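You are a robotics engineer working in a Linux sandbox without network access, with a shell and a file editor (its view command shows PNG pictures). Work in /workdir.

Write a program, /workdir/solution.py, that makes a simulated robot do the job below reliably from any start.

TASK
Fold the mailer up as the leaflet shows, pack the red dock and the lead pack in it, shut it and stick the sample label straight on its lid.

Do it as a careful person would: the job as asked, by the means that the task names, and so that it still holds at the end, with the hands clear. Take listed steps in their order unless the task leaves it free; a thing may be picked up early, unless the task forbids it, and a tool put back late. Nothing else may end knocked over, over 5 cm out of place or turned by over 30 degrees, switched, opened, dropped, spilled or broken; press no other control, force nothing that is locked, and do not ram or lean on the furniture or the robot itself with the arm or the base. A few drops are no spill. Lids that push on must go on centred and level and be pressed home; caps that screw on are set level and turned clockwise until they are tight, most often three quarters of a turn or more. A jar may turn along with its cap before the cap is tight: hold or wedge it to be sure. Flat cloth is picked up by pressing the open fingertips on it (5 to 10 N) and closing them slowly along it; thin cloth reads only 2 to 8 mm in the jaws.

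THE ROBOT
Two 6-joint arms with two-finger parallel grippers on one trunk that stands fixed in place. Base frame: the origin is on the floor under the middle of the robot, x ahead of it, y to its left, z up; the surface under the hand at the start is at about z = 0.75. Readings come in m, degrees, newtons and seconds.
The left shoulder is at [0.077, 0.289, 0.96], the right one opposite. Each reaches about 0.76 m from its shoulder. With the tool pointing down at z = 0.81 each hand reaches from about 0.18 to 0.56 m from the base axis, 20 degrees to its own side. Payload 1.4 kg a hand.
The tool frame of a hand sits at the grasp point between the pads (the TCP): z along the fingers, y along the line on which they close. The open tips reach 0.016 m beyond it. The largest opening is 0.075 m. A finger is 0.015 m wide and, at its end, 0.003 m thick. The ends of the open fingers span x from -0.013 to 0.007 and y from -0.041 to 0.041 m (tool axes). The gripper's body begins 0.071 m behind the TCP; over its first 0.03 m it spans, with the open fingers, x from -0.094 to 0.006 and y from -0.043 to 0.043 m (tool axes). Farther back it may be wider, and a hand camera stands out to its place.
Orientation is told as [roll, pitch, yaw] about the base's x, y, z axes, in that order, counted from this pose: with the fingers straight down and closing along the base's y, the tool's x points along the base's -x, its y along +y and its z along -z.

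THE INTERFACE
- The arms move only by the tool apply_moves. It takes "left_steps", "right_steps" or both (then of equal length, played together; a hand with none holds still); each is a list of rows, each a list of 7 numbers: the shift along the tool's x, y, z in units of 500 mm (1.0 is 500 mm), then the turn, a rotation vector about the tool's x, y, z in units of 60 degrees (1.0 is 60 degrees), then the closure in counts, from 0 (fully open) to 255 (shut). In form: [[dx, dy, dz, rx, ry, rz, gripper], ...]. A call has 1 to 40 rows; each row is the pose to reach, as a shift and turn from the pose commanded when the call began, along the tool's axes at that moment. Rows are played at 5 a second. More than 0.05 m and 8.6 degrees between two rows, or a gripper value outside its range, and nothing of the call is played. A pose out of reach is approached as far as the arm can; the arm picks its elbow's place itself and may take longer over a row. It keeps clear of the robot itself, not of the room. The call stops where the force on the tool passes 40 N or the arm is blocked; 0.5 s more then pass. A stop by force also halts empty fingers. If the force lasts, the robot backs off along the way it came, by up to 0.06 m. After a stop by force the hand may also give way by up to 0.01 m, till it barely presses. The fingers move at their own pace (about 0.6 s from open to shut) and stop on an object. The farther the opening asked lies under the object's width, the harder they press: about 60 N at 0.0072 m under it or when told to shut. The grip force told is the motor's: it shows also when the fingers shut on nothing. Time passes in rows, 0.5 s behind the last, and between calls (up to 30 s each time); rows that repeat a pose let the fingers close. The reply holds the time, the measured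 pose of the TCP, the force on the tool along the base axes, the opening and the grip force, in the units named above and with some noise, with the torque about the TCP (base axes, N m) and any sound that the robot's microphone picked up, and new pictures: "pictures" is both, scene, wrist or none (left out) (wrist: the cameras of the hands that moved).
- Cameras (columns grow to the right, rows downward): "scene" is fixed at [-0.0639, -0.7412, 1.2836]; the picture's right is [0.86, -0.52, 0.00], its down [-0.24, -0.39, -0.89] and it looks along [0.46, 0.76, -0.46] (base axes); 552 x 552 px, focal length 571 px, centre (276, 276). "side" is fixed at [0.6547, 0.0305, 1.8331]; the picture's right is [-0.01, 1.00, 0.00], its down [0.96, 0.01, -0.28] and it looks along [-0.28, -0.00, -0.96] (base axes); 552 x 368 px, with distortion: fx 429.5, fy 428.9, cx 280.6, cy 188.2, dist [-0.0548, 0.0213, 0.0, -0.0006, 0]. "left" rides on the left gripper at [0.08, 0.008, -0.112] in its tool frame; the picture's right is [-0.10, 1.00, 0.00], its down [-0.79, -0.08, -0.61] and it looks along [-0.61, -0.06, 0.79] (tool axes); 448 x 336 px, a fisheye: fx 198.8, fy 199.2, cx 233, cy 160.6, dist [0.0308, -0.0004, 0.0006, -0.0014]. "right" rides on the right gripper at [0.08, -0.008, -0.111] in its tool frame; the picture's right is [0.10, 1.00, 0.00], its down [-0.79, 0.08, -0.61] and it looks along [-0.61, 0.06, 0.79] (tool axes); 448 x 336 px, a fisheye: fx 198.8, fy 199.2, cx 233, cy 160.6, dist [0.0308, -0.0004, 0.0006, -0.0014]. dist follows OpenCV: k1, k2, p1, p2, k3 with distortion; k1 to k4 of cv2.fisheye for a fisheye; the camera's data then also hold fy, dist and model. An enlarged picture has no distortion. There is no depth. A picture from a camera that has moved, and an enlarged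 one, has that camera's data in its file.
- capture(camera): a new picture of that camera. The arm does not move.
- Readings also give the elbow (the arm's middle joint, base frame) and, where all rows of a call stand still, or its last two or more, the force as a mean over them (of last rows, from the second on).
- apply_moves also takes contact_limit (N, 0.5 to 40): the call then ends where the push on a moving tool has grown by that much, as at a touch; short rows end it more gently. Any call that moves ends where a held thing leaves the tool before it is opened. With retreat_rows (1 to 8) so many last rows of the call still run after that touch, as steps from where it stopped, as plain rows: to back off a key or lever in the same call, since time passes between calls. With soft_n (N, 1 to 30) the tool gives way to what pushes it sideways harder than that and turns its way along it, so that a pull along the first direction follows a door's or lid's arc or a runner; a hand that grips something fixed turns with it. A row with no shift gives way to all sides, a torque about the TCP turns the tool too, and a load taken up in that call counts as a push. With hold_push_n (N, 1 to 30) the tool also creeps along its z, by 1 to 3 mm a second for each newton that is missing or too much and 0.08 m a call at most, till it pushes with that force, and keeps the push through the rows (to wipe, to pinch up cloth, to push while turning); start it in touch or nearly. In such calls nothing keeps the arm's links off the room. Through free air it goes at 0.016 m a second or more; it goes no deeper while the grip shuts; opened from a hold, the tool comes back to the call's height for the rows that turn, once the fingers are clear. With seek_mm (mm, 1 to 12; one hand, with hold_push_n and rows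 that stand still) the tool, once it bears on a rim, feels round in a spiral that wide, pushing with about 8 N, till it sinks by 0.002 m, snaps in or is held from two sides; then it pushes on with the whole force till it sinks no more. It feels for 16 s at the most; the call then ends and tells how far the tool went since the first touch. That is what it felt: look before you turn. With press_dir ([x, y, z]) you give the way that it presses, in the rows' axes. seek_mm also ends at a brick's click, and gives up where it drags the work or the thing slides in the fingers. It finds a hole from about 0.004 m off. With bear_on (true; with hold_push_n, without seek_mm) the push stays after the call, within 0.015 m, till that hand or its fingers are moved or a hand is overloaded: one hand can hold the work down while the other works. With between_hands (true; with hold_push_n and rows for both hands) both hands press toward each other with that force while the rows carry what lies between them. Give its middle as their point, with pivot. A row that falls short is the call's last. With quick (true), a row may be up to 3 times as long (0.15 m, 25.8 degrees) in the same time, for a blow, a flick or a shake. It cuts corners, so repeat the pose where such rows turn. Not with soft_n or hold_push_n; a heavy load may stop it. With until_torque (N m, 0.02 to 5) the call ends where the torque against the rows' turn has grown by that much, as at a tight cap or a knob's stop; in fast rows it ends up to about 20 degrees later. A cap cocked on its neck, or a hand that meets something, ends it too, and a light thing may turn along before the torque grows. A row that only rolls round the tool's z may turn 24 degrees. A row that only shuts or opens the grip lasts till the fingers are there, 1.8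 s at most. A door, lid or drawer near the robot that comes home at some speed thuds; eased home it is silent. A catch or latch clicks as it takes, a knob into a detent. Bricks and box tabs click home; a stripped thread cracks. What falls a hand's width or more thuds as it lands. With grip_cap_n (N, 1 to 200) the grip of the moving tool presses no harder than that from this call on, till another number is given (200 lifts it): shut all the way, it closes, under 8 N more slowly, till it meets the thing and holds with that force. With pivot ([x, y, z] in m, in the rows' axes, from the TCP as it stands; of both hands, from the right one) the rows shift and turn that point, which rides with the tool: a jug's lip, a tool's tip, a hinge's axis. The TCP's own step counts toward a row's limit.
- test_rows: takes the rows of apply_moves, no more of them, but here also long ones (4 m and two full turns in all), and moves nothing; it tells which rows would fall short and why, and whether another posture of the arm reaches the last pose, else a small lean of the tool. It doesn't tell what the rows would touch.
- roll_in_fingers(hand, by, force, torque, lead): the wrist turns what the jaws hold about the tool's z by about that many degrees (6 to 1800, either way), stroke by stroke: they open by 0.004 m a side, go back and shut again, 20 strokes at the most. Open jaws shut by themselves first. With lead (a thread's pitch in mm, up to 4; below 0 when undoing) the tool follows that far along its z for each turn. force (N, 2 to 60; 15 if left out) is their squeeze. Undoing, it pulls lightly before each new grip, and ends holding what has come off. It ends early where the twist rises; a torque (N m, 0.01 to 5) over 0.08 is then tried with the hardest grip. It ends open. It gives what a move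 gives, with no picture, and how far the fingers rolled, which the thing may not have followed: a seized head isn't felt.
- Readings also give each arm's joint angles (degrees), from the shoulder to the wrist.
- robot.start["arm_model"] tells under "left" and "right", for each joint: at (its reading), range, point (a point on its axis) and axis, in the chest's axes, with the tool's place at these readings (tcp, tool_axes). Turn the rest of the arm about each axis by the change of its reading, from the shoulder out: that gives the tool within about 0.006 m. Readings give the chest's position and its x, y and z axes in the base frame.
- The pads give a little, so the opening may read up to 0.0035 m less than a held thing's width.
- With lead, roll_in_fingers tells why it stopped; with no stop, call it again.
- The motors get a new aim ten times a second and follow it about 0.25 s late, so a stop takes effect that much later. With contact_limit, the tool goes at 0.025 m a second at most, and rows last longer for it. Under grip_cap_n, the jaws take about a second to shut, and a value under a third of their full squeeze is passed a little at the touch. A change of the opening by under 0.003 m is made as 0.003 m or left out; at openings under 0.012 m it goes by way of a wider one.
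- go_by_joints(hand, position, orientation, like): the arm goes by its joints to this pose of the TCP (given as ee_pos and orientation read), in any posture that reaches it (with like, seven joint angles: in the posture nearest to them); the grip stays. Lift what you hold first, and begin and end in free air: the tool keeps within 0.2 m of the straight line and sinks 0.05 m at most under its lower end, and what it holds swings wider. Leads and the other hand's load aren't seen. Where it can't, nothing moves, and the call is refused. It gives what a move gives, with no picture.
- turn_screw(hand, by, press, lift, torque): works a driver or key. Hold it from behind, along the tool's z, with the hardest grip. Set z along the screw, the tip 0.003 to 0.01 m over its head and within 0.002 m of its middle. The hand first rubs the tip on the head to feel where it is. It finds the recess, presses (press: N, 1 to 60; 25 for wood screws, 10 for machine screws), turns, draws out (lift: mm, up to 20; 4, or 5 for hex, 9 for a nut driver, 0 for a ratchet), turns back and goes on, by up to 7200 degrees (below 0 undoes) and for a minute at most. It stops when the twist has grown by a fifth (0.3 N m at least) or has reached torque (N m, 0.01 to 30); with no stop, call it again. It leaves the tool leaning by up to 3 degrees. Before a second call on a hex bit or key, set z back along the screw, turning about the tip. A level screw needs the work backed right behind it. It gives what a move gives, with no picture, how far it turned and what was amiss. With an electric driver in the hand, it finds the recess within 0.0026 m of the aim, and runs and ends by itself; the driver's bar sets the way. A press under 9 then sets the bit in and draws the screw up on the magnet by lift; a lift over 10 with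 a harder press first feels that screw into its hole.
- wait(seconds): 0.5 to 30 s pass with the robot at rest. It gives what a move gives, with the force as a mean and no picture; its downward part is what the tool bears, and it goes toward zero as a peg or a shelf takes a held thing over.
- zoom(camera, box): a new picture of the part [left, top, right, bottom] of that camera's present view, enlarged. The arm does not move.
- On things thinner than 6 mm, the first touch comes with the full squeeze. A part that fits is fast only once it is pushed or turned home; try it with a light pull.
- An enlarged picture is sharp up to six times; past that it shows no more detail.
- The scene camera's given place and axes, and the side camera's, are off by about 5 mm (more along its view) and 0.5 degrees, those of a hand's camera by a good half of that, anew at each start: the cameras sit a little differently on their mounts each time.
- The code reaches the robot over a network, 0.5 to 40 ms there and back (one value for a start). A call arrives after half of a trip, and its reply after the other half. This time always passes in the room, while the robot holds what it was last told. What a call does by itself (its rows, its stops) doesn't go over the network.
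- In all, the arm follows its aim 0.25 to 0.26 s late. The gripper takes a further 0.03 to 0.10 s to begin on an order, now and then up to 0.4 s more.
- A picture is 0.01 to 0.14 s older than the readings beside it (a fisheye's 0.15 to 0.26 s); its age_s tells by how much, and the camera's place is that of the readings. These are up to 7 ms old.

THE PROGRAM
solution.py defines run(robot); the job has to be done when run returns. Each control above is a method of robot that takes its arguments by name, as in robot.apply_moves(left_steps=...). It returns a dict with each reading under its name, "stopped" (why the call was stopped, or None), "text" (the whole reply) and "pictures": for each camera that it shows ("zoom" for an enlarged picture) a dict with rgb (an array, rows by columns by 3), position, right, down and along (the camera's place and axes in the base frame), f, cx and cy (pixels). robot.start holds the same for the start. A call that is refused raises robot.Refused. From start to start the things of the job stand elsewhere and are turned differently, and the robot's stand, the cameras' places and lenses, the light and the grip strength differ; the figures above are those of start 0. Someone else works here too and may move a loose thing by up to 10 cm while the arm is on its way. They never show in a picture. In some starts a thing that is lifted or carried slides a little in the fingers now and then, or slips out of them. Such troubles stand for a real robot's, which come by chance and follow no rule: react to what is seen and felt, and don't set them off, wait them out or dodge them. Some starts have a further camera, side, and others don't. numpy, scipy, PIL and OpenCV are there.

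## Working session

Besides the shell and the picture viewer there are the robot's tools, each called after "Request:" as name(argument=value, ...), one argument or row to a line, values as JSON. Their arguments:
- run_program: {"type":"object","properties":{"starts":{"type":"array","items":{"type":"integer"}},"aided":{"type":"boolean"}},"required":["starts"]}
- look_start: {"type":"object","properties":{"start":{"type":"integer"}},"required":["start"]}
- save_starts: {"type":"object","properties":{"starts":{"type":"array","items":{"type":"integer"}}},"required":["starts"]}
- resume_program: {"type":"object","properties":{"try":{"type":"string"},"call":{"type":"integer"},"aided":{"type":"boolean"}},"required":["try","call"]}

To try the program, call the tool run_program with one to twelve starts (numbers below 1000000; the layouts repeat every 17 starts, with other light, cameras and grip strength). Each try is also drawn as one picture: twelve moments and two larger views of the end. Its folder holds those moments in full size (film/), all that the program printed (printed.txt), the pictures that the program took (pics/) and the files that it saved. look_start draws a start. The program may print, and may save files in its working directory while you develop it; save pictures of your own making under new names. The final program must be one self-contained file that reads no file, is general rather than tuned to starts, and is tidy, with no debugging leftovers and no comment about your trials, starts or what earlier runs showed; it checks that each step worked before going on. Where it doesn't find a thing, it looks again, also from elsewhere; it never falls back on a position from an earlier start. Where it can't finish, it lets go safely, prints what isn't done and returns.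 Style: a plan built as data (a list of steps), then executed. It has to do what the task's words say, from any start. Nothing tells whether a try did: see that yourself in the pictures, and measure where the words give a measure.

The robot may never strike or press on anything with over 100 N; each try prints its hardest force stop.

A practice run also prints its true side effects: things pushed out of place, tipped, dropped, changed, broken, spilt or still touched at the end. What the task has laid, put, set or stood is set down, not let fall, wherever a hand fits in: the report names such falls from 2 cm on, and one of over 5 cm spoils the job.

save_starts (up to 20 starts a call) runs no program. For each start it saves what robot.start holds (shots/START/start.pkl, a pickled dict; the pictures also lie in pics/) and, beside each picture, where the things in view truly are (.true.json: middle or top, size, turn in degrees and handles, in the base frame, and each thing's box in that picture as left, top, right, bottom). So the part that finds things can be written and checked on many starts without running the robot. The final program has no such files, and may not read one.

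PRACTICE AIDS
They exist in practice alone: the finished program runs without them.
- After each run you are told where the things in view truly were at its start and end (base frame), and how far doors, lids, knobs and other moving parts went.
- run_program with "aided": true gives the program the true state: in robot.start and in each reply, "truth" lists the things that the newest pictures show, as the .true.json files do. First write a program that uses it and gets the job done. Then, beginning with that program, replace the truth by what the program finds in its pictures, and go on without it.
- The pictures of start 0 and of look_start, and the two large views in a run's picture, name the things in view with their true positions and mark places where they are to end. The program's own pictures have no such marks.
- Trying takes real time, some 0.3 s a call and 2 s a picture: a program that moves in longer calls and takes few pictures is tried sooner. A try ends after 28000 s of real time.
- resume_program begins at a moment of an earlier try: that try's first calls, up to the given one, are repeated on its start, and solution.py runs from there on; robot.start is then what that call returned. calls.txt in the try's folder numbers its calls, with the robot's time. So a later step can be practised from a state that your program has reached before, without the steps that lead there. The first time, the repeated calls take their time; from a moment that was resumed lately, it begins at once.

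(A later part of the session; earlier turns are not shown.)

```bash
cd /workdir && cat src/i_fold.py
```

```text
# ---------------------------------------------------------------- folding
HOLD_N, SCOOP_GAP = 22.0, 0.05
ANY_WAY = np.diag([25.0, 25.0, 55.0])


def panel_pose(room, panel, folds=None):
    return panel_poses(np.eye(4), {**room.folds, **(folds or {})})[panel]


def sprung(folds, kept=0.5):
    """The folds once the hand has let go."""
    return {name: np.sign(a) * np.clip(abs(a) - 22, 0, kept * abs(a)) for name, a in folds.items()}


def at_ease(arm, frame, point, lean=0.45):
    """Axes, in that frame, of a hand that points down and away from its shoulder."""
    outward = unit((apply(frame, point) - CHAIN[arm.hand][0][0]) * [1, 1, 0]) @ frame[:3, :3]
    return pointing(lean * outward - EZ, -outward)


def bearing(stroke, arm, point, axes, force, freedom, slide=()):
    """One hand's shut fingertips press down on a point during the other one's stroke."""
    states, tips = [k['folds'] for k in stroke.keys], dict(point=point, axes=axes)
    parts = ([key(back=0.07, **tips), key(back=0.008, step=0.014, **dict(tips, point=point + 0.1 * point[2] * EZ))],
             [key(push=-1.5 * EZ, step=0.002, **tips), key(push=-force * EZ, **tips)],
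             [key(push=-force * EZ, folds=folds, **tips) for folds in states[stroke.works:stroke.leaves][::-2][:3]],
             [key(push=-1.5 * EZ, folds=states[-1], **tips), key(back=0.07, step=0.015, folds=states[-1], **dict(tips, point=point + 0.3 * point[2] * EZ))])
    return Stroke(arm, stroke.frame, parts, (freedom, ()), ('bench', *(name for name in NAMES if point[2] > 0.03 and arm.hand in name)), slide)


def holding(rig, centre=(0, 0), play=(12, 20), force=HOLD_N):
    """The other hand presses the flat card on the bench during a stroke; centre's y counts toward that hand."""
    def hold(stroke):
        arm = rig.other(stroke.arm)
        point = mm(centre[0], arm.s * centre[1], 1.6)
        return bearing(stroke, arm, point, at_ease(arm, rig.room.M, point), force, ANY_WAY, [mm(play[0], 0, 0), mm(0, play[1], 0)])
    return hold


def perform(rig, strokes, holds, dwell=0, finish=None):
    """One hand holds the mailer down while the other plays the best of the strokes."""
    stroke, hold = plan_pair(rig.room, strokes, holds)
    arm, tight = stroke.arm, max(stroke.tight, hold.tight)
    if make_room(rig, strokes, tight):
        return
    if tight > 0.9:
        why(stroke, rig.room, Sweep(hold.bodies())), why(hold, rig.room, Sweep(stroke.bodies()))  # DEV
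        raise NoRoom('there is no room for both hands')
    rig.room.worked, rig.room.carried = stroke.keys[-1]['folds'], 0
    rig.clear_way(arm, hold.bodies())
    hold.come(rig)
    hold.meet(rig)
    stroke.begin(rig)
    if stroke.work(rig):
        if dwell:
            rig.wait(dwell)
        if finish:
            finish(stroke, hold)
        stroke.leave(rig)
    else:
        draw_back(rig, arm)
    rig.flush()
    rig.room.folds.update(rig.room.worked)
    hold.leave(rig)


def draw_back(rig, arm):
    rig.move(arm, arm.goal, max(arm.opening, 0.02))
    rig.rise(arm)
    arm.at_work = False


def play_alone(rig, stroke, dwell=0):
    log('   plan', stroke.arm.hand, round(stroke.tight, 2), stroke.x.round(1))  # DEV
    rig.clear_way(rig.other(stroke.arm), stroke.bodies())
    stroke.begin(rig)
    rig.room.worked = {name: a for name, a in stroke.keys[-1]['folds'].items() if name != 'floor'}
    stroke.work(rig)
    if dwell:
        rig.wait(dwell)
    stroke.leave(rig)
    rig.room.folds.update(rig.room.worked)


def perform_alone(rig, strokes, dwell=0):
    stroke = best_of(strokes, rig.room)
    if not make_room(rig, strokes, stroke.tight):
        play_alone(rig, stroke, dwell)
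        rig.room.carried = 0


def scooping(arm, room, panel, edge, inward, moments, slide=()):
    """One pad meets a panel's edge and carries it up, with the other finger over the card.

    A moment gives the folds, how far the edge has climbed the pad, and the push along the card and across it."""
    along, foot, strokes = np.cross(EZ, inward), edge * [1, 1, 0], []
    start = apply(panel_pose(room, panel), foot)
    gained = np.clip(start[2], 0, 0.01)
    start, down = start - gained * EZ, (-2.0 if start[2] < 0.012 else 0.0) * EZ
    for s in (1, -1):
        axes = pointing(np.tan(np.radians(4)) * inward - EZ, s * along)
        pad, before, work = dict(axes=axes, opening=SCOOP_GAP, finger=-np.sign(axes[:, 1] @ inward), half=PAD), start - 0.008 * inward, []
        for folds, climb, push, lift in moments:
            T = panel_pose(room, panel, folds)
            point, share = apply(T, foot) - max(climb / 1000, gained) * EZ, np.clip(2 * T[:3, 2] @ inward - 0.8, 0, 1)
            work.append(key(point, push=T[:3, :3] @ (push * inward + lift * EZ), folds=folds, share=share, ways=T[:3, 2], **pad))
        after = dict(pad, point=apply(panel_pose(room, panel, sprung(folds)), foot) - 0.012 * inward, share=share, folds=sprung(folds))
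        parts = ([key(before, back=0.045, **pad), key(before + 0.008 * EZ, step=0.012, **pad)],
                 [key(before, push=down, step=0.002, feel=[EZ] * bool(down.any()), **pad),
                  key(start, push=moments[0][2] * inward + down, step=0.003, feel=[EX, EY], **pad)],
                 work, [key(back=-0.004, **after), key(back=0.03, step=0.014, **after)])
        strokes.append(Stroke(arm, room.M, parts, ([15 * inward], [20 * inward, 12 * along, 8 * EZ]), ('bench', panel), slide, 0.04))
        strokes[-1].price[0] = 0.03 + 0.3 * (gained < 0.003)
    return strokes


def arc(creases, rest, peak, lift):
    """The moments of a scoop about creases that bend together. A flat panel is only kinked: friction alone carries its edge."""
    if rest < 2.8:
        return [(dict.fromkeys(creases, a), 0, 3.0 + 0.085 * lift * a, lift * a / 20) for a in (6, 13, 20, 27)]
    angles = [a for a in (14, 25, 40, 56, 72, 90) if rest + 4 < a < peak - 6] + [peak]
    return [(dict.fromkeys(creases, a), np.interp(a, [45, 90], [0, 10]), np.interp(a, [25, 60], [1.2 + lift, 0]),
             lift * min(1, (a - rest) / 26)) for a in angles]


def kinked_wings(rig):
    """The arms on whose side the wing has a kink, else both."""
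    return [arm for arm in rig.arms.values() if rig.room.folds['wing ' + arm.hand] > 2.8] or list(rig.arms.values())


def scoop_wing(rig, arms, peak=70):
    room = rig.room
    strokes = [stroke for arm in arms for wing in ['wing ' + arm.hand] for stroke in
               scooping(arm, room, wing, mm(174, arm.s * 128.1, 0), -arm.s * EY, arc([wing], room.folds[wing], peak, 1.7), [mm(3, 0, 0)])]
    perform(rig, strokes, holding(rig, (155, 15)))


def raise_front(rig, peak=90):
    """Where the front edge is out of reach, a wing is lifted first, as a handle to move the blank by."""
    room = rig.room
    moments = arc(['front'], room.folds['front'], peak, 2.8)
    strokes = [stroke for arm in rig.arms.values()
               for stroke in scooping(arm, room, 'front', mm(-LID_X, arm.s * 36, 0), EX, moments, [mm(0, 8, 0)])]
    try:
        perform(rig, strokes, holding(rig, (12, 0)))
    except NoRoom:
        scoop_wing(rig, kinked_wings(rig))


def lift_wing(rig):
    """Lifts the wing on the side that has more room for raising the back wall."""
    room, choices = rig.room, []
    if room.wing_arm and not room.carried:
        return scoop_wing(rig, [rig.arms[room.wing_arm]])
    for arm in kinked_wings(rig):
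        later = copy.copy(room)
        later.folds = {**room.folds, 'wing ' + arm.hand: 36}
        strokes = back_strokes(arm, later)
        M, lowest, staying = best_place(later, strokes, best_of(strokes, later).tight)
        better = lowest + 2 + 3 * room.carried < staying and room.carried < 2
        choices.append((lowest + 2 if better else staying, better, M, arm))
    _, better, M, arm = min(choices, key=lambda choice: choice[0])
    if better:
        carry(rig, M)
    else:
        room.wing_arm = arm.hand
        scoop_wing(rig, [arm])


def kink_side(rig, side):
    room, s, creases = rig.room, SIDE[side], ['top ' + side, 'inner ' + side]
    moments = [(dict(zip(creases, folds)), 0, push, lift) for folds, push, lift in [((6, 6), 4.2, 0.6), ((13, 13), 5.6, 1.1), ((15, 24), 6.2, 1.4), ((14, 40), 5.5, 1.2)]]
    strokes = [stroke for x in (-24, 24) for stroke in
               scooping(rig.arms[side], room, creases[1], mm(x, s * 211.6, 0), -s * EY, moments, [mm(3, 0, 0)])]
    perform(rig, strokes, holding(rig, (0, 15), (5, 20)))


def pinching(arm, room, panel, point, inward, moments, turn, ending=None, first=None, opening=0.024):
    """The pads take a panel by its faces, from its edge, and lead it through the moments (folds, push, way).

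    They meet it as if it had the first folds, and lead it on through the folds of the ending before they let go."""
    if ending is None:
        rest = sprung(moments[-1][0], 0.58)
        ending = [{name: (a + rest[name]) / 2 for name, a in moments[-1][0].items()}, rest]
    strokes, after, fingers = [], {panel: room.folds[panel], **ending[-1]}, rot(EZ, turn) @ inward
    for s in (1, -1):
        def at(state, **more):
            return key(point, pointing(fingers, s * np.cross(EZ, fingers)), half=NO_PUSH, toward=inward, moved=panel_pose(room, panel, state), **more)
        parts = ([at(first, opening=opening, back=back) for back in (0.06, 0.0)],
                 [at(first, folds=first, feel=feel) for feel in ((), (), (), np.eye(3))],
                 [at(folds, folds=folds, push=push * way, ways=way) for folds, push, way in moments],
                 [at(folds, folds=folds) for folds in ending] + [at(after, folds=after, opening=0.024, back=back, step=0.01) for back in (0.0, 0.0, 0.06)])
        strokes.append(Stroke(arm, room.M, parts, ([12 * EZ], ()), (panel,), (), 0.06))
    return strokes


def back_strokes(arm, room, peak=151, lid=-97):
    angles = [a for a in (8, 25, 50, 75, 98, 120, 138) if room.folds['back'] + 4 < a < peak - 6] + [peak]
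    moments = [({'back': a, 'lid': min(room.folds['lid'], np.interp(a, [20, peak], [0, lid]))}, np.interp(a, [0, 45], [0, 4.5]), rot(-EY, a) @ EZ)
               for a in angles]
    return pinching(arm, room, 'wing ' + arm.hand, mm(170, arm.s * 102, 0.8), -arm.s * EY, moments, 25 * arm.s)


def raise_back(rig):
    """A lifted wing is the handle that leads the lid, and with it the back wall."""
    arm = max(rig.arms.values(), key=lambda arm: rig.room.folds['wing ' + arm.hand])
    perform(rig, back_strokes(arm, rig.room), holding(rig, (-28, 20), (4, 20)), dwell=16)


def on_face(room, panel, spot, folds):
    """The part of a key that puts the fingers against a panel's outer face."""
    T = panel_pose(room, panel, folds)
    return dict(point=apply(T, spot), toward=T[:3, 2], against=PANEL_SLABS[list(PANELS).index(panel)] @ inv(T))


def pressing(arm, room, panel, spot, peak, force, axes, slide=(), reach=0.07, freedom=1.0, lead=15, beside=()):
    """The shut fingers, turned like axes(angle), push a standing panel at spot(angle) round its crease, to the peak angle and back."""
    rest = room.folds[panel]
    after = {panel: max(rest, 0.58 * peak)}

    def at(angle, **more):
        return key(axes=axes(angle), share=np.clip((angle - rest) / (peak - rest), 0, 1), **on_face(room, panel, spot(angle), {panel: angle}), **more)
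    work = []
    for angle in np.linspace(rest, peak, int((peak - rest) / 22) + 2)[1:]:
        way = panel_pose(room, panel, {panel: angle})[:3, 2]
        work.append(at(angle, folds={panel: angle}, push=force * np.interp(angle - rest, [0, 20, 100], [0, 0.5, 1]) * way, ways=way))
    clear = after[panel] - 22
    parts = ([at(rest - lead, back=0.07), at(rest - lead, back=0.035, step=0.014), at(rest - lead, step=0.01)], [], work,
             [at(a, folds={panel: max(a, after[panel])}, step=0.01) for a in np.linspace(peak, clear, 4)[1:]]
             + [at(clear, folds=after, back=0.06, step=0.014)])
    return Stroke(arm, room.M, parts, (freedom * ANY_WAY, 0.5 * ANY_WAY), (panel, *beside), slide, reach)


def overfold_front(rig, peak=147):
    room = rig.room
    strokes = [pressing(arm, room, 'front', lambda _: mm(-101, arm.s * 38, 0), peak, 3.6, lambda _: at_ease(arm, room.M, mm(-60, 0, 0), 0.6), [mm(0, 8, 0)])
               for arm in rig.arms.values()]
    perform(rig, strokes, holding(rig, (32, 0), (4, 28), 14), dwell=15)


def fold_ear(rig, end, side, peak=152):
    """The ear is pushed low down and with the very tips, which leaves its wall standing."""
    room, s, arm, ear = rig.room, SIDE[side], rig.arms[side], end + ' ear ' + side
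    strokes = []

    def spot(angle):
        return mm(65 if end == 'back' else -65, s * np.interp(angle, [-20, 20], [118, 112]), 0)
    for swing in (-1, 0, 1):
        def axes(angle):
            fingers, toward = unit([0.2, -s * np.interp(angle, [20, 110], [0.9 if end == 'back' else 0.4, 0.3]), -1]), panel_pose(room, ear, {ear: angle})[:3, 2]
            fingers += max(0, np.interp(angle, [0, 60], [0.1, 0.42]) - fingers @ toward) * toward
            return pointing(fingers, rot(EZ, swing * np.interp(angle, [30, 140], [20, 70])) @ -EX)
        strokes.append(pressing(arm, room, ear, spot, peak, 1.4, axes, reach=0.025, freedom=0.5, lead=11))
    perform(rig, strokes, holding(rig, (0, 30), (5, 15), 14), dwell=8)


def righting(arm, room, end):
    """Pressing an ear down on the floor stands its wall upright."""
    ear, spot, strokes = end + ' ear ' + arm.hand, mm(112 if end == 'back' else -112, arm.s * 95, 0.8), []
    for camera in (EY, -EY):
        def at(angle, **more):
            axes = pointing(at_ease(arm, room.M, spot * [0.3, 0.8, 0], 0.25)[:, 2], camera)
            return key(apply(panel_pose(room, ear, {end: angle}), spot), axes, half=NO_PUSH, folds={end: angle}, **more)
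        parts = ([at(room.folds[end], back=0.045), at(room.folds[end], back=0.01)], [], [at(92, push=-3 * EZ, step=0.003)],
                 [at(85), at(85, back=0.045)])
        strokes.append(Stroke(arm, room.M, parts, ([12 * EX, 8 * EY, 20 * EZ], ()), (ear,)))
    return strokes


def right_wall(rig, end):
    perform_alone(rig, [stroke for arm in rig.arms.values() for stroke in righting(arm, rig.room, end)])


def from_above(room, panel, spot, camera, lean, folds=None):
    """The part of a key that puts a standing panel between the pads, leaning in its plane."""
    T = panel_pose(room, panel, folds)
    along = unit(np.cross(EZ, T[:3, 2]))
    along *= np.sign(along @ camera)
    return dict(point=apply(T, spot), axes=pointing(along * (along @ lean) - unit(EZ - T[2, 2] * T[:3, 2]), along), half=NO_PUSH, folds=folds)


def handles(rig):
    """The raised panels that a hand can move the mailer by."""
    return [(arm, panel, spot) for arm in rig.arms.values()
            for panel, spot, least in (('front', mm(-96, arm.s * 28, 0.8), 35), ('wing ' + arm.hand, mm(170, arm.s * 104, 0.8), 26))
            if rig.room.folds[panel] > least and (panel == 'front' or rig.room.folds['back'] < 10)]


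def carry(rig, M):
    """Slides the mailer to another place, or as far toward it as a hand reaches."""
    room = rig.room
    room.carried += 1
    for share in (1, 0.6, 0.3):
        moves, strokes = blend(np.eye(4), inv(room.M) @ M, [share / 2, share]), []
        for arm, panel, spot in handles(rig):
            crease = PANELS[panel][2]
            for camera in (crease, -crease):
                pads = from_above(room, panel, spot, camera, at_ease(arm, room.M, spot, 0.3)[:, 2])
                there = dict(pads, moved=moves[-1], folds={'floor': moves[-1]})
                parts = ([key(opening=0.024, back=back, **pads) for back in (0.06, 0.0)], [key(**pads)] * 4,
                         [key(**dict(pads, moved=D, folds={'floor': D})) for D in moves],
                         [key(opening=0.024, back=back, step=0.01, **there) for back in (0.0, 0.0, 0.06)])
                strokes.append(Stroke(arm, room.M, parts, ([15 * panel_pose(room, panel)[:3, 2]], ()), (panel,), reach=0.04))
        if (stroke := best_of(strokes, room)).tight < 0.85:
            break
    play_alone(rig, stroke)
    room.M = room.M @ moves[-1]


def place(X):
    """Places for the mailer round the one where both hands work at ease."""
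    return flat_pose(0.375 + 0.04 * X[..., 0], 0.05 * X[..., 1], 8 * X[..., 2])


def best_place(room, strokes, tight):
    """Where the mailer lies free and one of the strokes has room: that place, its cost, and the cost of staying so tight."""
    rim = placed_edges(all_poses(np.eye(4), room.folds), slice(None, None, 3))[0]
    here = np.array([(room.M[0, 3] - 0.375) / 0.04, room.M[1, 3] / 0.05, yaw_of(room.M) / 8])
    fixtures = np.array([BODY['trunk'], *(slab for name, slab in room.things.items() if name not in room.packed)])

    def from_things(X):
        return slab_distances(fixtures, apply(place(X), rim[None])).min((0, 2))
    least = min(from_things(here[None])[0], 0.01)

    def lying(X):
        on_way = np.minimum(*(from_things(here + t * (X - here)) for t in (0.3, 0.65))) + 0.018 - least
        apart = np.min([from_things(X), on_way, room.free_bench(apply(place(X), rim[None, rim[:, 2] < 0.03])).min(1)], 0)
        return (np.maximum(0.018 - apart, 0) / 0.005) ** 2 + (X ** 2).sum(1)
    first, found = search(lying, 3, here / 2, count=20, rounds=4, spread=1.5)[1], []
    for stroke in strokes:
        def cost(X):
            return lying(X[:, :3]) + 20 * stroke.tightness(X[:, 3:], room, moves=place(X) @ inv(room.M)).max(0) ** 2 + 10 * X[:, 3:] ** 2 @ stroke.price
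        found.append(search(cost, 3 + stroke.size, np.r_[first, np.zeros(stroke.size)], count=24, rounds=6))
    lowest, x = min(found, key=lambda result: result[0])
    log('   place', round(lowest, 1), round(lying(here[None])[0], 1), round(tight, 2), place(x)[:2, 3], round(8 * x[2]))  # DEV
    return place(x), lowest, lying(here[None])[0] + 20 * tight ** 2


def make_room(rig, strokes, tight):
    """Moves the mailer to where the strokes are less tight. False if it lies well enough, or as well as it can."""
    if tight < 0.6 or rig.room.carried >= 2 or not handles(rig):
        return False
    M, lowest, staying = best_place(rig.room, strokes, tight)
    if better := lowest < staying - 1.5 and max(np.divide(gap(M, rig.room.M), (0.012, 4))) > 1:
        carry(rig, M)
    return better


def side_folds(side, outer, rolled):
    top = max(12, rolled - 125)
    return {'outer ' + side: outer, 'top ' + side: top, 'inner ' + side: rolled - top}


# Rolling a side in: the outer wall, both upper creases, the fingertip's place on the inner wall,
# the hand's lean outward and toward the robot, the jaws' slack, and the push inward and upward.
ROLL = [(4, 60, 42, 32, 23, None, 0.9, 1.6), (24, 60, 42, 28, 23, None, 0.6, 1.2), (48, 60, 42, 20, 23, None, 0.3, 0.9),
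        (68, 60, 42, 14, 23, 12, 0.1, 0.3), (83, 66, 41, 12, 23, 13, 0.1, -0.8), (85, 86, 40, 12, 23, 11, 0.1, -1.6),
        (87, 104, 39, 12, 25, 5, 0.5, -2.0), (90, 122, 39, 11, 28, 0, 1.5, -2.2), (90, 142, 41, 8, 31, 0, 1.8, -2.4),
        (90, 160, 45, 4, 35, 0, 1.8, -2.4), (90, 174, 50, 0, 38, 1, 1.2, -1.5)]
PALM = mm(5, 0, -76)


def rolling(arm, room, side):
    """One finger gets under the kinked side flap, lifts it and rolls it over, while the other one keeps the outer wall up.

    Then it lays the inner wall against the ears, where the slot is, and the palm presses the tab home."""
    s, inner = SIDE[side], 'inner ' + side
    outer, rolled, inward = room.folds['outer ' + side], room.folds['top ' + side] + room.folds[inner], -s * EY

    def axes(outward, backward):
        return rot(-s * EX, outward) @ rot(-EY, backward) @ DOWN
    finger, work, rows = -s, [], [row for row in ROLL if row[0] > outer]
    if half_rolled := outer + rolled > 100:
        rows = [(outer, 0, 15, 28, 23, 22, 0, 0), (max(outer, 70), 0, 25, 20, 23, 10, 0.5, 0), (88, 90, 39, 12, 25, 3, 0.5, -1), *ROLL[7:]]
    for a, b, r, outward, backward, slack, push, lift in rows:
        folds, R, x = side_folds(side, a, np.clip(rolled + 8, b, 174)), axes(outward, backward), np.interp(backward, [23, 38], [0, 18])
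        face = on_face(room, inner, mm(x, s * (INNER_Y + r), 0), folds)
        span = finger * R[:, 1] @ (face['point'] - apply(panel_pose(room, 'outer ' + side, folds), mm(x, s * TOP_Y, 0)))
        work.append(key(axes=R, opening=SHUT if slack is None else max(span, 0) + slack / 1000, finger=finger, half=PAD,
                        folds=folds, push=push * inward + lift * EZ, ways=[inward, EZ][int(a > 86):], share=1 - a / 90, **face))
    wall = dict(axes=R, finger=finger, half=NO_PUSH, folds=dict.fromkeys(folds, 90.0))
    for z, out, down in [(15, 2.5, 0), (10, 3.5, 4), (9, 3.5, 14), (9, 3.5, 24)]:
        push = np.r_[-out * inward - down * EZ, np.cross(R @ PALM, -down * EZ)]
        work.append(key(mm(x, s * 76, z), opening=0.012, push=push, step=0.002, **wall))
    edge = apply(panel_pose(room, inner), mm(0, s * 213, 0))
    low = dict(axes=axes(30, 23), point=edge - min(edge[2], 0.019) * EZ, share=1)
    before, down = dict(low, point=low['point'] - 0.012 * inward), (-1.5 if edge[2] < 0.018 else 0.0) * EZ
    parts = [[key(back=0.06, **before), key(back=0.012, step=0.012, **before)],
             [key(push=down, step=0.005, **before), key(push=down + inward, **dict(low, point=low['point'] + 0.018 * inward))], work,
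             [key(mm(x, s * y, z), opening=opening, step=0.012, **wall) for y, z, opening in [(72, 14, 0.013), (66, 22, 0.026), (66, 90, 0.026)]]]
    if half_rolled:
        parts[:2] = [dict(work[0], back=back, folds={}) for back in (0.06, 0.025)], []
    return Stroke(arm, room.M, parts, ((), [15 * EY, 3 * EX, 10 * EZ]), ('bench', 'front ear ' + side, 'back ear ' + side, *folds), (), 0.11)


def roll_side(rig, side):
    """Where the tab does not click, the other hand stands the back or the front wall up while the palm presses again."""
    room, clicks = rig.room, rig.clicks

    def press_home(stroke, hold):
        room.folds.update(room.worked)
        for end in sorted(('back', 'front'), key=room.folds.get):
            if rig.clicks == clicks and not room.clicked:
                hold.leave(rig)
                prop = best_of(righting(hold.arm, room, end), room, Sweep(stroke.arm.bodies()))
                prop.begin(rig)
                stroke.play(rig, stroke.leaves - 3, stroke.leaves - 2)
                prop.work(rig)
                stroke.play(rig, stroke.leaves - 4, stroke.leaves)
                rig.wait(0.5)
                log('    again', end, ang(rig, *room.worked), ang(rig, *WATCH))  # DEV
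                prop.leave(rig)
        if rig.clicks > clicks:
            room.clicked.add(side)
            room.folds.update({'front ear ' + side: 90.0, 'back ear ' + side: 90.0, 'front': 89.0, 'back': 89.0})
        else:
            room.worked = dict(zip(room.worked, (50, 30, 72)))
    perform(rig, [rolling(rig.arms[side], room, side)], holding(rig, (-5, 38), (12, 10), 16), 1, press_home)
```

```bash
cd /workdir && cat src/j_lid.py src/k_pack.py src/l_label.py src/p_plan.py exp/dev.py
```

```text
# ---------------------------------------------------------------- the lid
def bend_tuck(rig, peak=138):
    """The tuck's own spring keeps the box down. Afterwards the lid is left steep enough for shutting."""
    room = rig.room
    moments = [({'tuck': a, 'lid': min(room.folds['lid'], -0.52 * a)}, np.interp(a, [0, 25, 140], [0, 1.2, 2.4]), -EZ)
               for a in np.linspace(room.folds['tuck'], peak, 7)[1:]]
    ending = [{'tuck': 116, 'lid': -52}, {'tuck': 98, 'lid': -34}, {'tuck': 82, 'lid': -17}, {'tuck': 80, 'lid': -34}]
    perform_alone(rig, [stroke for arm in rig.arms.values() for stroke in
                        pinching(arm, room, 'tuck', mm(247, arm.s * 46, 0.8), -arm.s * EY, moments, -15 * arm.s, ending)], dwell=12)


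def bend_wing(rig, side, peak=86):
    room, s, wing = rig.room, SIDE[side], 'wing ' + side
    first = max(room.folds[wing], 18)
    moments = [({wing: a}, 0, panel_pose(room, 'lid')[:3, 2]) for a in np.linspace(first, peak, 4)[1:]]
    strokes = pinching(rig.arms[side], room, wing, mm(170, s * 106, 0.8), -s * EY, moments, -15 * s, None, {wing: first}, 0.056)
    perform(rig, strokes, holding(rig, (0, 20), (10, 15), 16), dwell=3)


def crease_wing(rig, side, peak=165):
    """One fingertip pushes the wing over while the other finger passes behind the lid and backs it."""
    room, s, arm, wing, strokes = rig.room, SIDE[side], rig.arms[side], 'wing ' + side, []
    rest, lid = room.folds[wing], panel_pose(room, 'lid')
    corner = apply(lid, mm(170, s * (WING_Y + 1), 0))
    for camera in (EX, -EX):
        axes = lid[:3, :3] @ rot(s * EX, 20) @ pointing(rot(EZ, -15 * s) @ (-s * EY), camera)
        finger = np.sign(axes[:, 1] @ lid[:3, 2])

        def at(angle, r, slack, push=0.0, fold=None, **more):
            face = on_face(room, wing, mm(170, s * (WING_Y + r), 0), {wing: angle})
            span = finger * axes[:, 1] @ (face['point'] - corner)
            return key(axes=axes, opening=span + slack / 1000, push=-s * push * EY, folds={wing: fold or angle}, finger=finger, half=PAD, **face, **more)
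        work = [at(a, r, slack, push, ways=EY) for a, r, slack, push in
                [(58, 42, 24, 1), (78, 41, 20, 1.8), (98, 40, 14, 2.4), (118, 38, 4, 2.6), (142, 37, 0, 2), (peak, 36, 0, 0.5)] if a > rest + 5]
        parts = ([at(min(rest - 12, 68), 42, 30, fold=rest, back=back) for back in (0.06, 0.015)], [], work,
                 [at(125, 37, 4), at(75, 38, 16, fold=92), at(72, 38, 16, fold=92, back=0.04, step=0.014)])
        strokes.append(Stroke(arm, room.M, parts, ([12 * axes[:, 1]], ()), (wing, 'lid'), reach=0.07))
    perform(rig, strokes, holding(rig, (15, 10), (8, 15)), dwell=4)


def across_lid(camera, lean):
    """Axes of a hand that closes from front to back, and which of its fingers is the rear one."""
    axes = pointing(rot(-EY, lean) @ -EZ, camera)
    return axes, np.sign(axes[0, 1])


def stand_lid(rig, peak=36):
    """One hand comes under the lid from the side and pushes it over, while the other one's fingers lie across the far side wall."""
    room = rig.room

    def steadying(stroke):
        arm = rig.other(stroke.arm)
        return best_of([bearing(stroke, arm, mm(-30, arm.s * 70, 64), pointing([0.3, -0.85 * arm.s, -0.5], camera), 13, np.diag([7, 12, 12]))
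                        for camera in (EX, -EX)], room)
    strokes = [pressing(arm, room, 'lid', lambda _: mm(190, arm.s * 40, 0), peak, 2.0,
                        lambda angle: pointing([0.15, -0.85 * arm.s, np.interp(angle, [-60, 10], [-0.4, -0.8])], -EX),
                        freedom=0.3, beside=['wing ' + arm.hand])
               for arm in rig.arms.values()]
    perform(rig, strokes, steadying, dwell=4)


# Shutting the lid: its angle, the tuck's, and how far the hand leans toward the robot.
SHUTTING = [(-8, 116, 0), (8, 116, 2), (24, 117, 9), (38, 119, 17), (50, 120, 23), (59, 118, 26)]


def shutting(arm, room, camera):
    """The open jaws ride on the lid's front corner: one fingertip keeps the tuck in, the other finger brings the lid down."""
    lid, tuck = room.folds['lid'], room.folds['tuck']

    def astride(a, t, lean, opening=None, **more):
        folds, (axes, rear) = {'lid': a, 'tuck': t}, across_lid(camera, lean)
        face, across = on_face(room, 'tuck', mm(TUCK_X + 36, arm.s * 20, 0), folds), rear * axes[:, 1]
        T = panel_pose(room, 'lid', folds)
        to_corner = apply(T, mm(TUCK_X, 0, 0)) - face['point']
        span = to_corner @ across if a < lean else to_corner @ T[:3, 2] / (across @ T[:3, 2])
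        return key(axes=axes, opening=opening or min(span, OPEN), finger=-rear, half=PAD, **{'folds': folds, **face, **more})

    def on_lid(a, x, lean, opening, push, **more):
        folds, (axes, rear) = {'lid': a, 'tuck': np.interp(a, [65, 90], [108, 90])}, across_lid(camera, lean)
        T = panel_pose(room, 'lid', folds)
        return key(apply(T, mm(x, arm.s * 20, 0)), axes, opening, -push * EZ, folds, rear, NO_PUSH, **more)
    first = np.interp(lid, *np.array(SHUTTING).T[::2])
    work = [astride(lid, 116, first, 0.055, ways=[EX, EZ])]
    work += [astride(a, t, lean, ways=[EX, EZ]) for a, t, lean in [(lid + 3, 116, first)] + SHUTTING if a > lid + 2]
    work += [on_lid(64, 175, 18, 0.058, 1, step=0.003), on_lid(72, 178, 14, OPEN, 1.5, step=0.004), on_lid(82, 182, 14, OPEN, 2)]
    work += [on_lid(90, 186, 14, OPEN, push, step=0.004) for push in (5, 12)]
    parts = ([astride(lid, tuck - 12, first, 0.055, back=back, folds={}) for back in (0.04, 0.008)], [], work,
             [on_lid(90, 186, 14, OPEN, 0), dict(on_lid(90, 186, 14, OPEN, 0, back=0.12, step=0.016), folds={'lid': 45, 'tuck': 88})])
    return Stroke(arm, room.M, parts, ([12 * EX], ()), ('lid', 'tuck', 'front'), [mm(0, 8, 0)], 0.06)


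def shut_lid(rig):
    perform_alone(rig, [shutting(arm, rig.room, camera) for arm in rig.arms.values() for camera in (EY, -EY)], dwell=2)


# ---------------------------------------------------------------- packing
# How high over the bench the fingertips take a thing, its width there, the force of the grip, and its seat in the mailer.
Load = namedtuple('Load', 'height width force seat')
LOADS = {'pack': Load(0.009, 0.036, 14, mm(7, -24, 0)), 'dock': Load(0.022, 0.04, 25, mm(7, 26, 0))}


def close_up(rig, arm, point, radius=0.07):
    """A hand's picture, whole and enlarged round a point."""
    rig.calm(arm)
    whole = rig.hand_view(arm)
    clues = [clues_of(rig, view) for view in (whole, rig.hand_view(arm, box_round(whole, point, radius)))]
    dump(rig, 'close', clues, truth=rig.reply.get('truth'))  # DEV
    return clues


def taking(arm, T, name):
    load = LOADS[name]

    def at(height, slack, **more):
        return key((load.height + height) * EZ, rot(-EY, 24) @ DOWN, load.width + slack, half=NO_PUSH, **more)
    parts = ([at(0.075, 0.024)], [at(0.04, 0.024, step=0.012), at(0, 0.024)], [], [at(0.02, -0.01), at(0.085, -0.01, step=0.014)])
    return Stroke(arm, T, parts, ([7 * EY, 7 * EX], ()), (name, 'tray', 'bench'), reach=0.045)


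def take(rig, name):
    """The hand looks at the thing from right above it, and takes it across its short side."""
    room, load = rig.room, LOADS[name]
    if name not in room.places:
        raise Trouble('the %s is not to be seen' % name)
    room.things.pop(name, None)
    stroke = best_of([taking(arm, room.places[name] @ flat_pose(0, 0, turn, 0), name) for arm in rig.arms.values() for turn in (0, 180)], room)
    arm = stroke.arm
    log('   plan', arm.hand, round(stroke.tight, 2), stroke.x.round(1))  # DEV
    rig.clear_way(rig.other(arm), stroke.bodies())
    stroke.come(rig)
    T = find_thing(close_up(rig, arm, apply(stroke.frame, load.height * EZ)), name)
    if T is not None:
        T = T @ flat_pose(0, 0, 180 * (T[:3, 0] @ stroke.frame[:3, 0] < 0), 0)
        log('   close', ((inv(stroke.frame) @ T)[:2, 3] * 1e3).round(1), yaw_of(inv(stroke.frame) @ T).round(1))  # DEV
    if T is None or max(np.divide(gap(T, stroke.frame), (0.02, 20))) > 1:
        raise Trouble('the %s is not where it was' % name)
    stroke.frame = T
    stroke.meet(rig)
    rig.settle(arm, 0.0025, 1)
    rig.grip(arm, load.width - 0.01, grip_cap_n=load.force)
    arm.load = name, stroke.x[0]
    stroke.leave(rig)
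    check_load(rig, arm)


def check_load(rig, arm):
    rig.flush()
    name = arm.load[0]
    log('   load', round(arm.width * 1e3, 1), rig.reply[arm.hand + '_gripper_force'])  # DEV
    if arm.width < arm.opening + 0.002:
        arm.load = None
        rig.grip(arm, OPEN, grip_cap_n=200)
        raise Trouble('the %s is not in the hand' % name)


def carrier(rig, name):
    return next((arm for arm in rig.arms.values() if arm.load and arm.load[0] == name), None)


def put_in(rig, name):
    """The thing comes in over the side wall, is set on the floor and let go."""
    room, load, arm = rig.room, LOADS[name], carrier(rig, name)

    def at(height, slack=-0.01, y=load.seat[1], **more):
        return key([load.seat[0], y, load.height + height], rot(-EY, 24 - 14 * np.tanh(arm.load[1] / 2)) @ DOWN, load.width + slack, half=NO_PUSH, **more)
    parts = ([at(0.088, y=0.14 * arm.s), at(0.085, step=0.02)], [at(0.012, step=0.012)], [at(-0.004, step=0.004)],
             [at(-0.002, 0.009), at(-0.002, 0.009), at(0.085, 0.009, step=0.014)])
    stroke = Stroke(arm, room.M, parts, ([1 * EX], ()), ('bench',)).choose(room)
    log('   plan', arm.hand, round(stroke.tight, 2), stroke.x.round(1))  # DEV
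    rig.clear_way(rig.other(arm), stroke.bodies())
    stroke.come(rig)
    check_load(rig, arm)
    stroke.sight(rig)
    stroke.meet(rig)
    stroke.work(rig)
    arm.load = None
    stroke.leave(rig)
    rig.grip(arm, OPEN, grip_cap_n=200)


def look_inside(rig):
    """Notes what lies in its place in the mailer, clear of the wings and the tuck, and looks round for what does not."""
    room = rig.room
    look(rig)
    arm = min(rig.arms.values(), key=lambda arm: norm(room.M[:3, 3] - CHAIN[arm.hand][0][0]))
    if (T := rig.free_pose(arm, room.M @ pose(DOWN, mm(20, 0, 190)))) is not None:
        rig.clear_way(rig.other(arm), arm.bodies(T, OPEN, NO_PUSH))
        rig.travel(arm, T)
    clues, room.packed = close_up(rig, arm, apply(room.M, 0.02 * EZ), 0.065), {}
    for name in LOADS:
        if (T := find_thing(clues, name)) is not None:
            note_thing(room, name, T)
            log('   inside', name, ((inv(room.M) @ T)[:2, 3] * 1e3).round(1), yaw_of(inv(room.M) @ T).round(1))  # DEV
            if (abs(apply(inv(room.M) @ T, SHAPES[name]) - mm(7, 0, 0))[:, :2] < mm(46, 63)).all():
                room.packed[name] = inv(room.M) @ T


# ---------------------------------------------------------------- the label
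LABEL_SEAT, FEEDER_Z, LID_Z = shift(mm(0, -20, 0)), 75, 65.2


def label_key(grasp, slope, x, z, opening=SHUT, **more):
    """The lower fingertip at x and z of a label's frame. A grasp tells the camera's side and how the fingers are turned on the label."""
    camera, turn = grasp
    axes = rot(EY, slope) @ rot(EZ, turn) @ pointing(EX, camera * EY)
    return key(mm(x, 0, z), axes, opening, finger=-np.sign(axes[2, 1]), half=NO_PUSH, **more)


def peeling(arm, T, grasp, slope):
    """The lower finger gets under the label's free end and lifts it as the jaws shut; then the hand peels it off."""
    x, _, z = rot(EY, slope) @ (12 * EX) + [-40, 0, FEEDER_Z]

    def at(*place, **more):
        return label_key(grasp, slope, *place, **more)
    parts = ([at(x - 6, z - 4, 0.034, back=0.05)], [at(x - 6, z - 4, 0.034), at(x, z, 0.03, step=0.003)],
             [at(x, z + 6, 0.02, step=0.003), at(-29, FEEDER_Z + 3, 0.008, step=0.003), at(-27, FEEDER_Z + 6, step=0.002), at(-27, FEEDER_Z + 6)]
             + [at(-27 + 0.3 * h, FEEDER_Z + 6 + h, step=0.004) for h in (12, 25, 40, 55, 85)], [at(-27 + 0.3 * 85, FEEDER_Z + 92)])
    return Stroke(arm, T, parts, ([0.1 * EX], ()), ('label', 'feeder'), reach=0.05)


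def laying(arm, T, grasp, slope):
    """The label's far end meets the lid first, and the hand swings down about it."""
    def at(angle, *opening, **more):
        x, _, z = rot(EY, angle) @ (-66.5 * EX) + [40, 0, LID_Z]
        return label_key(grasp, slope, x, z, *opening, **more)
    parts = ([at(slope + 5, moved=shift(0.02 * EZ))], [], [at(angle, step=0.004) for angle in np.linspace(slope + 5, 6, 5)],
             [at(6, 0.012), at(6, 0.012), at(6, 0.012, moved=shift(mm(-25, 0, 0)), step=0.003), at(6, 0.012, moved=shift(mm(-40, 0, 20)))])
    return Stroke(arm, T, parts, ([0.1 * EX], ()), ('lid',))
# ---------------------------------------------------------------- the plan
Step = namedtuple('Step', 'name act arguments done tries')


def bent(*names, by):
    return lambda room: max(room.folds[name] for name in names) > by


def ears_begun(room, end):
    return max(room.folds[end + ' ear ' + side] for side in SIDE) > 25


def folded_in(end, side):
    return lambda room: room.folds['%s ear %s' % (end, side)] > (76 if room.folds['outer ' + side] < 20 else 60)


def upright(end):
    return lambda room: room.folds[end] > 83 or room.tried['straighten the %s wall' % end] > 0 or room.clicked


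PLAN = [
    Step('raise the front wall', raise_front, (), bent('front', by=35), 14),
    Step('set the front wall upright', overfold_front, (), lambda room: room.folds['front'] > (68 if room.folds['back'] > 20 else 78) or ears_begun(room, 'front'), 6),
    Step('lift a wing', lift_wing, (), bent('wing left', 'wing right', 'back', by=26), 14),
    Step('raise the back wall', raise_back, (), lambda room: room.folds['back'] > 66 or ears_begun(room, 'back'), 7),
    *[Step('fold in the %s %s ear' % (side, end), fold_ear, (end, side), folded_in(end, side), 7) for end in ('back', 'front') for side in SIDE],
    *[step for side in SIDE for step in (
        Step('kink the %s flap' % side, kink_side, (side,), lambda room, side=side: room.folds['top ' + side] + room.folds['inner ' + side] > 14, 10),
        *[Step('straighten the %s wall' % end, right_wall, (end,), upright(end), 3) for end in ('front', 'back')],
        Step('roll in the %s wall' % side, roll_side, (side,), lambda room, side=side: side in room.clicked, 4))],
    Step('bend the tuck', bend_tuck, (), bent('tuck', by=62), 4),
    *[step for side in SIDE for step in (
        Step('bend the %s wing' % side, bend_wing, (side,), bent('wing ' + side, by=30), 4),
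        Step('crease the %s wing' % side, crease_wing, (side,), bent('wing ' + side, by=84), 4))],
    Step('stand the lid up', stand_lid, (), bent('lid', by=-8), 3),
    Step('shut the lid', shut_lid, (), bent('lid', by=84), 3),
]


def let_go(rig):
    """Draws both hands back from whatever they work on."""
    for arm in sorted(rig.arms.values(), key=lambda arm: norm(arm.push)):
        if arm.at_work:
            with contextlib.suppress(Trouble):
                draw_back(rig, arm)
                rig.flush()


def execute(rig, plan):
    """Always works on the first step that is not done, and looks at the result."""
    room = rig.room
    while step := next((step for step in plan if not step.done(room)), None):
        if room.tried[step.name] >= step.tries:
            raise Trouble('could not ' + step.name)
        room.tried[step.name] += 1
        STEP[0] = step.name; log('##', step.name)  # DEV
        try:
            step.act(rig, *step.arguments)
        except Trouble as trouble:
            log('TROUBLE', trouble)  # DEV
            let_go(rig)
        look(rig)


import pickle, os
np.set_printoptions(precision=3, suppress=True, linewidth=170)
def save(name,img): cv2.imwrite(name+'.png',np.ascontiguousarray(img[...,::-1]))
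def fzoom(rig,cn,p,rad,name=None):
    V=rig.fixed[cn]
    u,v=V.project(p);k=V.f[0]*rad/np.linalg.norm(p-V.T[:3,3]);a=V.size[0]/V.size[1]
    r=rig.call('zoom',camera=cn,box=[int(max(0,u-k*a)),int(max(0,v-k)),int(min(V.size[0],u+k*a)),int(min(V.size[1],v+k))])
    if name: save(name,r['pictures']['zoom']['rgb'])
    return r
SHORT={'front wall':'front','back wall':'back','lid':'lid','tuck flap':'tuck'}
for _s in SIDE:
    SHORT.update({_s+' front ear':'front ear '+_s,_s+' back ear':'back ear '+_s,_s+' lid wing':'wing '+_s,_s+' outer wall':'outer '+_s,_s+' wall top':'top '+_s,_s+' inner wall':'inner '+_s})
def tfolds(r):
    return {SHORT.get(t['name'][7:],t['name']):t['now'] for t in r.get('truth',[]) if 'now' in t and t['name'].startswith('mailer')}
def tM(r):
    for t in r.get('truth',[]):
        if t['name']=='mailer': return t['centre'],t['yaw']+90,t['tilt']
def abbr(k): return ''.join(w[0] for w in k.split()).upper() if ' ' in k else k
def tstr(r): return ' '.join('%s=%.0f'%(abbr(k),v) for k,v in sorted(tfolds(r).items()) if abs(v)>0.7)+' M=%s'%(tM(r),)
SEEN={};LASTM=[None];FRESH=[{}]
class Counted:
    def __init__(s,robot,n=0): s.robot=robot;s.n=n;s.last='';s.start=robot.start;s.Refused=robot.Refused
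    def __getattr__(s,k):
        f=getattr(s.robot,k)
        def g(**kw):
            s.n+=1;s.last=k;r=f(**kw);SEEN.update(tfolds(r));FRESH[0]={**({} if k=='apply_moves' else FRESH[0]),**tfolds(r)};LASTM[0]=true_M(r) if true_M(r) is not None else LASTM[0]
            return r
        return g
def state_of(rig,extra={}):
    rest={k:v for k,v in rig.__dict__.items() if k not in('robot','reply','arms','left','right','room','fixed')}
    fixed={k:{n:x for n,x in v.__dict__.items() if n not in('rgb','smooth')} for k,v in getattr(rig,'fixed',{}).items()}
    return pickle.dumps((rig.robot.n,{h:a.__dict__ for h,a in rig.arms.items()},fixed,extra,rig.room.__dict__,rest))
AUTO={};_call=Rig.call
def _logged(rig,name,**kw):
    r=_call(rig,name,**kw)
    if 'left_ee_pos' in r: AUTO[rig.robot.n]=state_of(rig)
    return r
Rig.call=_logged
def checkpoint(rig,name,**extra):
    rig.flush()
    if rig.robot.last not in('apply_moves','wait'): rig.wait(0.5)
    open('ck_%s.pkl'%name,'wb').write(state_of(rig,extra))
    log('CK',name,'call',rig.robot.n)
def load_state(path):
    if '@' in path: d,n=path.split('@');return pickle.loads(pickle.load(open('/workdir/runs/%s/auto.pkl'%d,'rb'))[int(n)])
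    return pickle.load(open('/workdir/runs/'+path,'rb'))
def restore(robot,path):
    n,arms,fixed,extra,room,rest=load_state(path)
    rig=Rig(Counted(robot,n));rig.room.__dict__.update(room);rig.__dict__.update(rest)
    for h in arms: rig.arms[h].__dict__.update(arms[h])
    rig.fixed={}
    for k,d in fixed.items(): v=View.__new__(View);v.__dict__=d;rig.fixed[k]=v
    return rig,extra
def true_M(r):
    T={t['name']:t for t in r.get('truth',[])}
    if 'mailer' not in T: return None
    c=T['mailer']['centre'];yaws=[T['mailer']['yaw']+90]
    for n,o in(('front wall',90),('back wall',-90),('left outer wall',0),('right outer wall',180)):
        if 'mailer '+n in T: a=T['mailer '+n]['axis'];yaws.append(yaws[0]+wrap(np.degrees(np.arctan2(a[1],a[0]))-o-yaws[0]))
    return flat_pose(c[0],c[1],np.mean(yaws))
def true_look(rig,expect={}):
    """aided stand-in for the cameras"""
    rig.flush();r=rig.reply if SEEN else rig.call('capture',camera='scene')
    if not r.get('truth'): rig.room.folds.update(expect);return
    f=SEEN;M=LASTM[0]
    rig.room.folds.update({**{k:0 for k in PANELS if k!="floor"},**rig.room.folds,**f})
    if M is not None:
        if not hasattr(rig,'tfix'): rig.tfix=inv(M)@rig.room.M;rig.tworld=rig.room.M@inv(M)
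        rig.room.M=rig.tworld@M
    log('== @%d t%.0f'%(rig.robot.n,rig.reply['t']),' '.join('%s=%.0f'%(abbr(k),v) for k,v in sorted(rig.room.folds.items()) if abs(v)>1.5),'M',(rig.room.M[:2,3]*1e3).round(),round(float(yaw_of(rig.room.M)),1))
def hand_pose(p,fingers,camera):
    z=unit(fingers);x=unit(np.asarray(camera,float)-z*(z@np.asarray(camera,float)))
    return pose(np.array([x,np.cross(z,x),z]).T,mm(*p))
def at(T,p): return pose(T[:3,:3],mm(*p))
def rel(M,a): return ((inv(M)@a.pose)[:3,3]*1e3).round(1)
WATCH=[]
def layout(i):
    import json,glob
    return {t['name']:t for f in glob.glob('/workdir/shots/%d/pics/*.true.json'%i) for t in json.load(open(f))['things']}
def true_things(rig):
    if "feeder" in rig.room.things: return
    """dev: obstacles of a start from the saved truth"""
    L=[layout(i) for i in range(17)]
    T=min(L,key=lambda T:norm(rig.room.M[:2,3]-T['mailer']['centre'][:2])+0.002*abs(yaw_of(rig.room.M)-T['mailer']['yaw']-90) if 'mailer' in T else 9)
    for n,m in(('red dock','dock'),('lead pack','pack'),('sample tray','tray'),('sample label','label')):
        if n in T: t=T[n];rig.room.things[m]=block(getattr(rig,'tworld',np.eye(4))@flat_pose(*t['centre'][:2],t['yaw']),*t['size'][:2],0,t['foot_top_z'][1]-TABLE_Z)
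    t=T['sample label'];y=wrap(t['yaw']+90-yaw_of(rig.room.M),180)+yaw_of(rig.room.M)
    rig.room.things['feeder']=block(getattr(rig,'tworld',np.eye(4))@flat_pose(*t['centre'][:2],y)@shift(mm(40,0,0)),0.115,0.105,0,0.075)
def home(rig):
    for a in rig.arms.values():
        if gap(a.goal,home_pose(a))[0]>0.01: rig.travel(a,home_pose(a))
def ang(rig,*names): f=SEEN;return '/'.join('%.0f'%f.get(n,-99) for n in names)
def why(st,room,others=None):
    """dev: tightness per key and kind"""
    arm=st.arm;log('why',arm.hand,st.x.round(1))
    for n,(k,T,push) in enumerate(zip(st.keys,st.poses(st.x[None]),st.pushes)):
        q=ik(arm.hand,T);b=arm_balls(arm.hand,q,k['opening']);led=q-arm.offset+give(arm.hand,q,push)
        tc=st.touching if st.meets<=n<len(st.keys)-1 else ();c=room.crowding(b,k['folds'],tc,st.reach)[0];w=''
        if c>0.4:
            bb=np.repeat(b,len(RADII),0);bb[~np.eye(len(RADII),dtype=bool)]=[0.4,0,2];cc=room.crowding(bb,k['folds'],tc,st.reach);j=cc.argmax();w='ball%d@%s'%(j,(apply(inv(room.M),b[0,j])*1e3).round())
        s=max(strain(q-arm.offset)[0],strain(led)[0]);o=others.crowding(b)[0] if others else 0
        if max(c,s,o)>0.4: log('  key',n,'room %.1f %s strain %.1f %s other %.1f'%(c,w,s,np.degrees(q[0]).round() if s>0.4 else '',o))
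def log(*a):
    with open('log.txt','a') as f: print(*a,file=f)
def _one_thread():
    import ctypes
    cv2.setNumThreads(1)
        for f in('scipy_openblas_set_num_threads64_','scipy_openblas_set_num_threads','openblas_set_num_threads64_','openblas_set_num_threads'):
            if hasattr(ctypes.CDLL(l),f): getattr(ctypes.CDLL(l),f)(1)
_one_thread()
def run(robot):
    import traceback
    try: main(robot)
    except Exception: log(''.join(l for l in traceback.format_exc().splitlines(True) if not l.strip().startswith(('~','^')))[-500:])
    pickle.dump(AUTO,open('auto.pkl','wb'))
STEP=['']
def dump(rig,name,clues,**more):
    pickle.dump(dict(views=[dict(c.view.__dict__,smooth=None) for c in clues],balls=np.concatenate([arm_balls(a.hand,ik(a.hand,a.pose),a.width) for a in rig.arms.values()]),room=rig.room.__dict__,seen=dict(SEEN),fresh=set(FRESH[0]),trueM=LASTM[0],step=STEP[0],**more),open('%s_%03d.pkl'%(name,rig.robot.n),'wb'))
def report(rig,sure=0,n=0):
    rig.wait(0.5);F=rig.room.folds
    log('== @%d t%.0f q%.2f/%d'%(rig.robot.n,rig.reply['t'],sure,n),' '.join('%s=%.0f'%(abbr(k),v)+('(%.0f%s)'%(SEEN[k],'' if k in FRESH[0] else '?') if abs(SEEN.get(k,v)-v)>2.5 else '') for k,v in sorted(F.items()) if abs(v)>1.5 or abs(SEEN.get(k,0))>2.5),'M',*(rig.room.M[:2,3]*1e3).round().astype(int),round(float(yaw_of(rig.room.M))))
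FILM=[]
def snap(rig,name=None):
    for cam in FILM:
        if cam in rig.fixed: fzoom(rig,cam,apply(rig.room.M,mm(40,0,70)),0.16,'f%03d_%s'%(rig.robot.n,cam))
        elif cam in SIDE: save('f%03d_%s'%(rig.robot.n,cam),rig.call('capture',camera=cam)['pictures'][cam]['rgb'])
```

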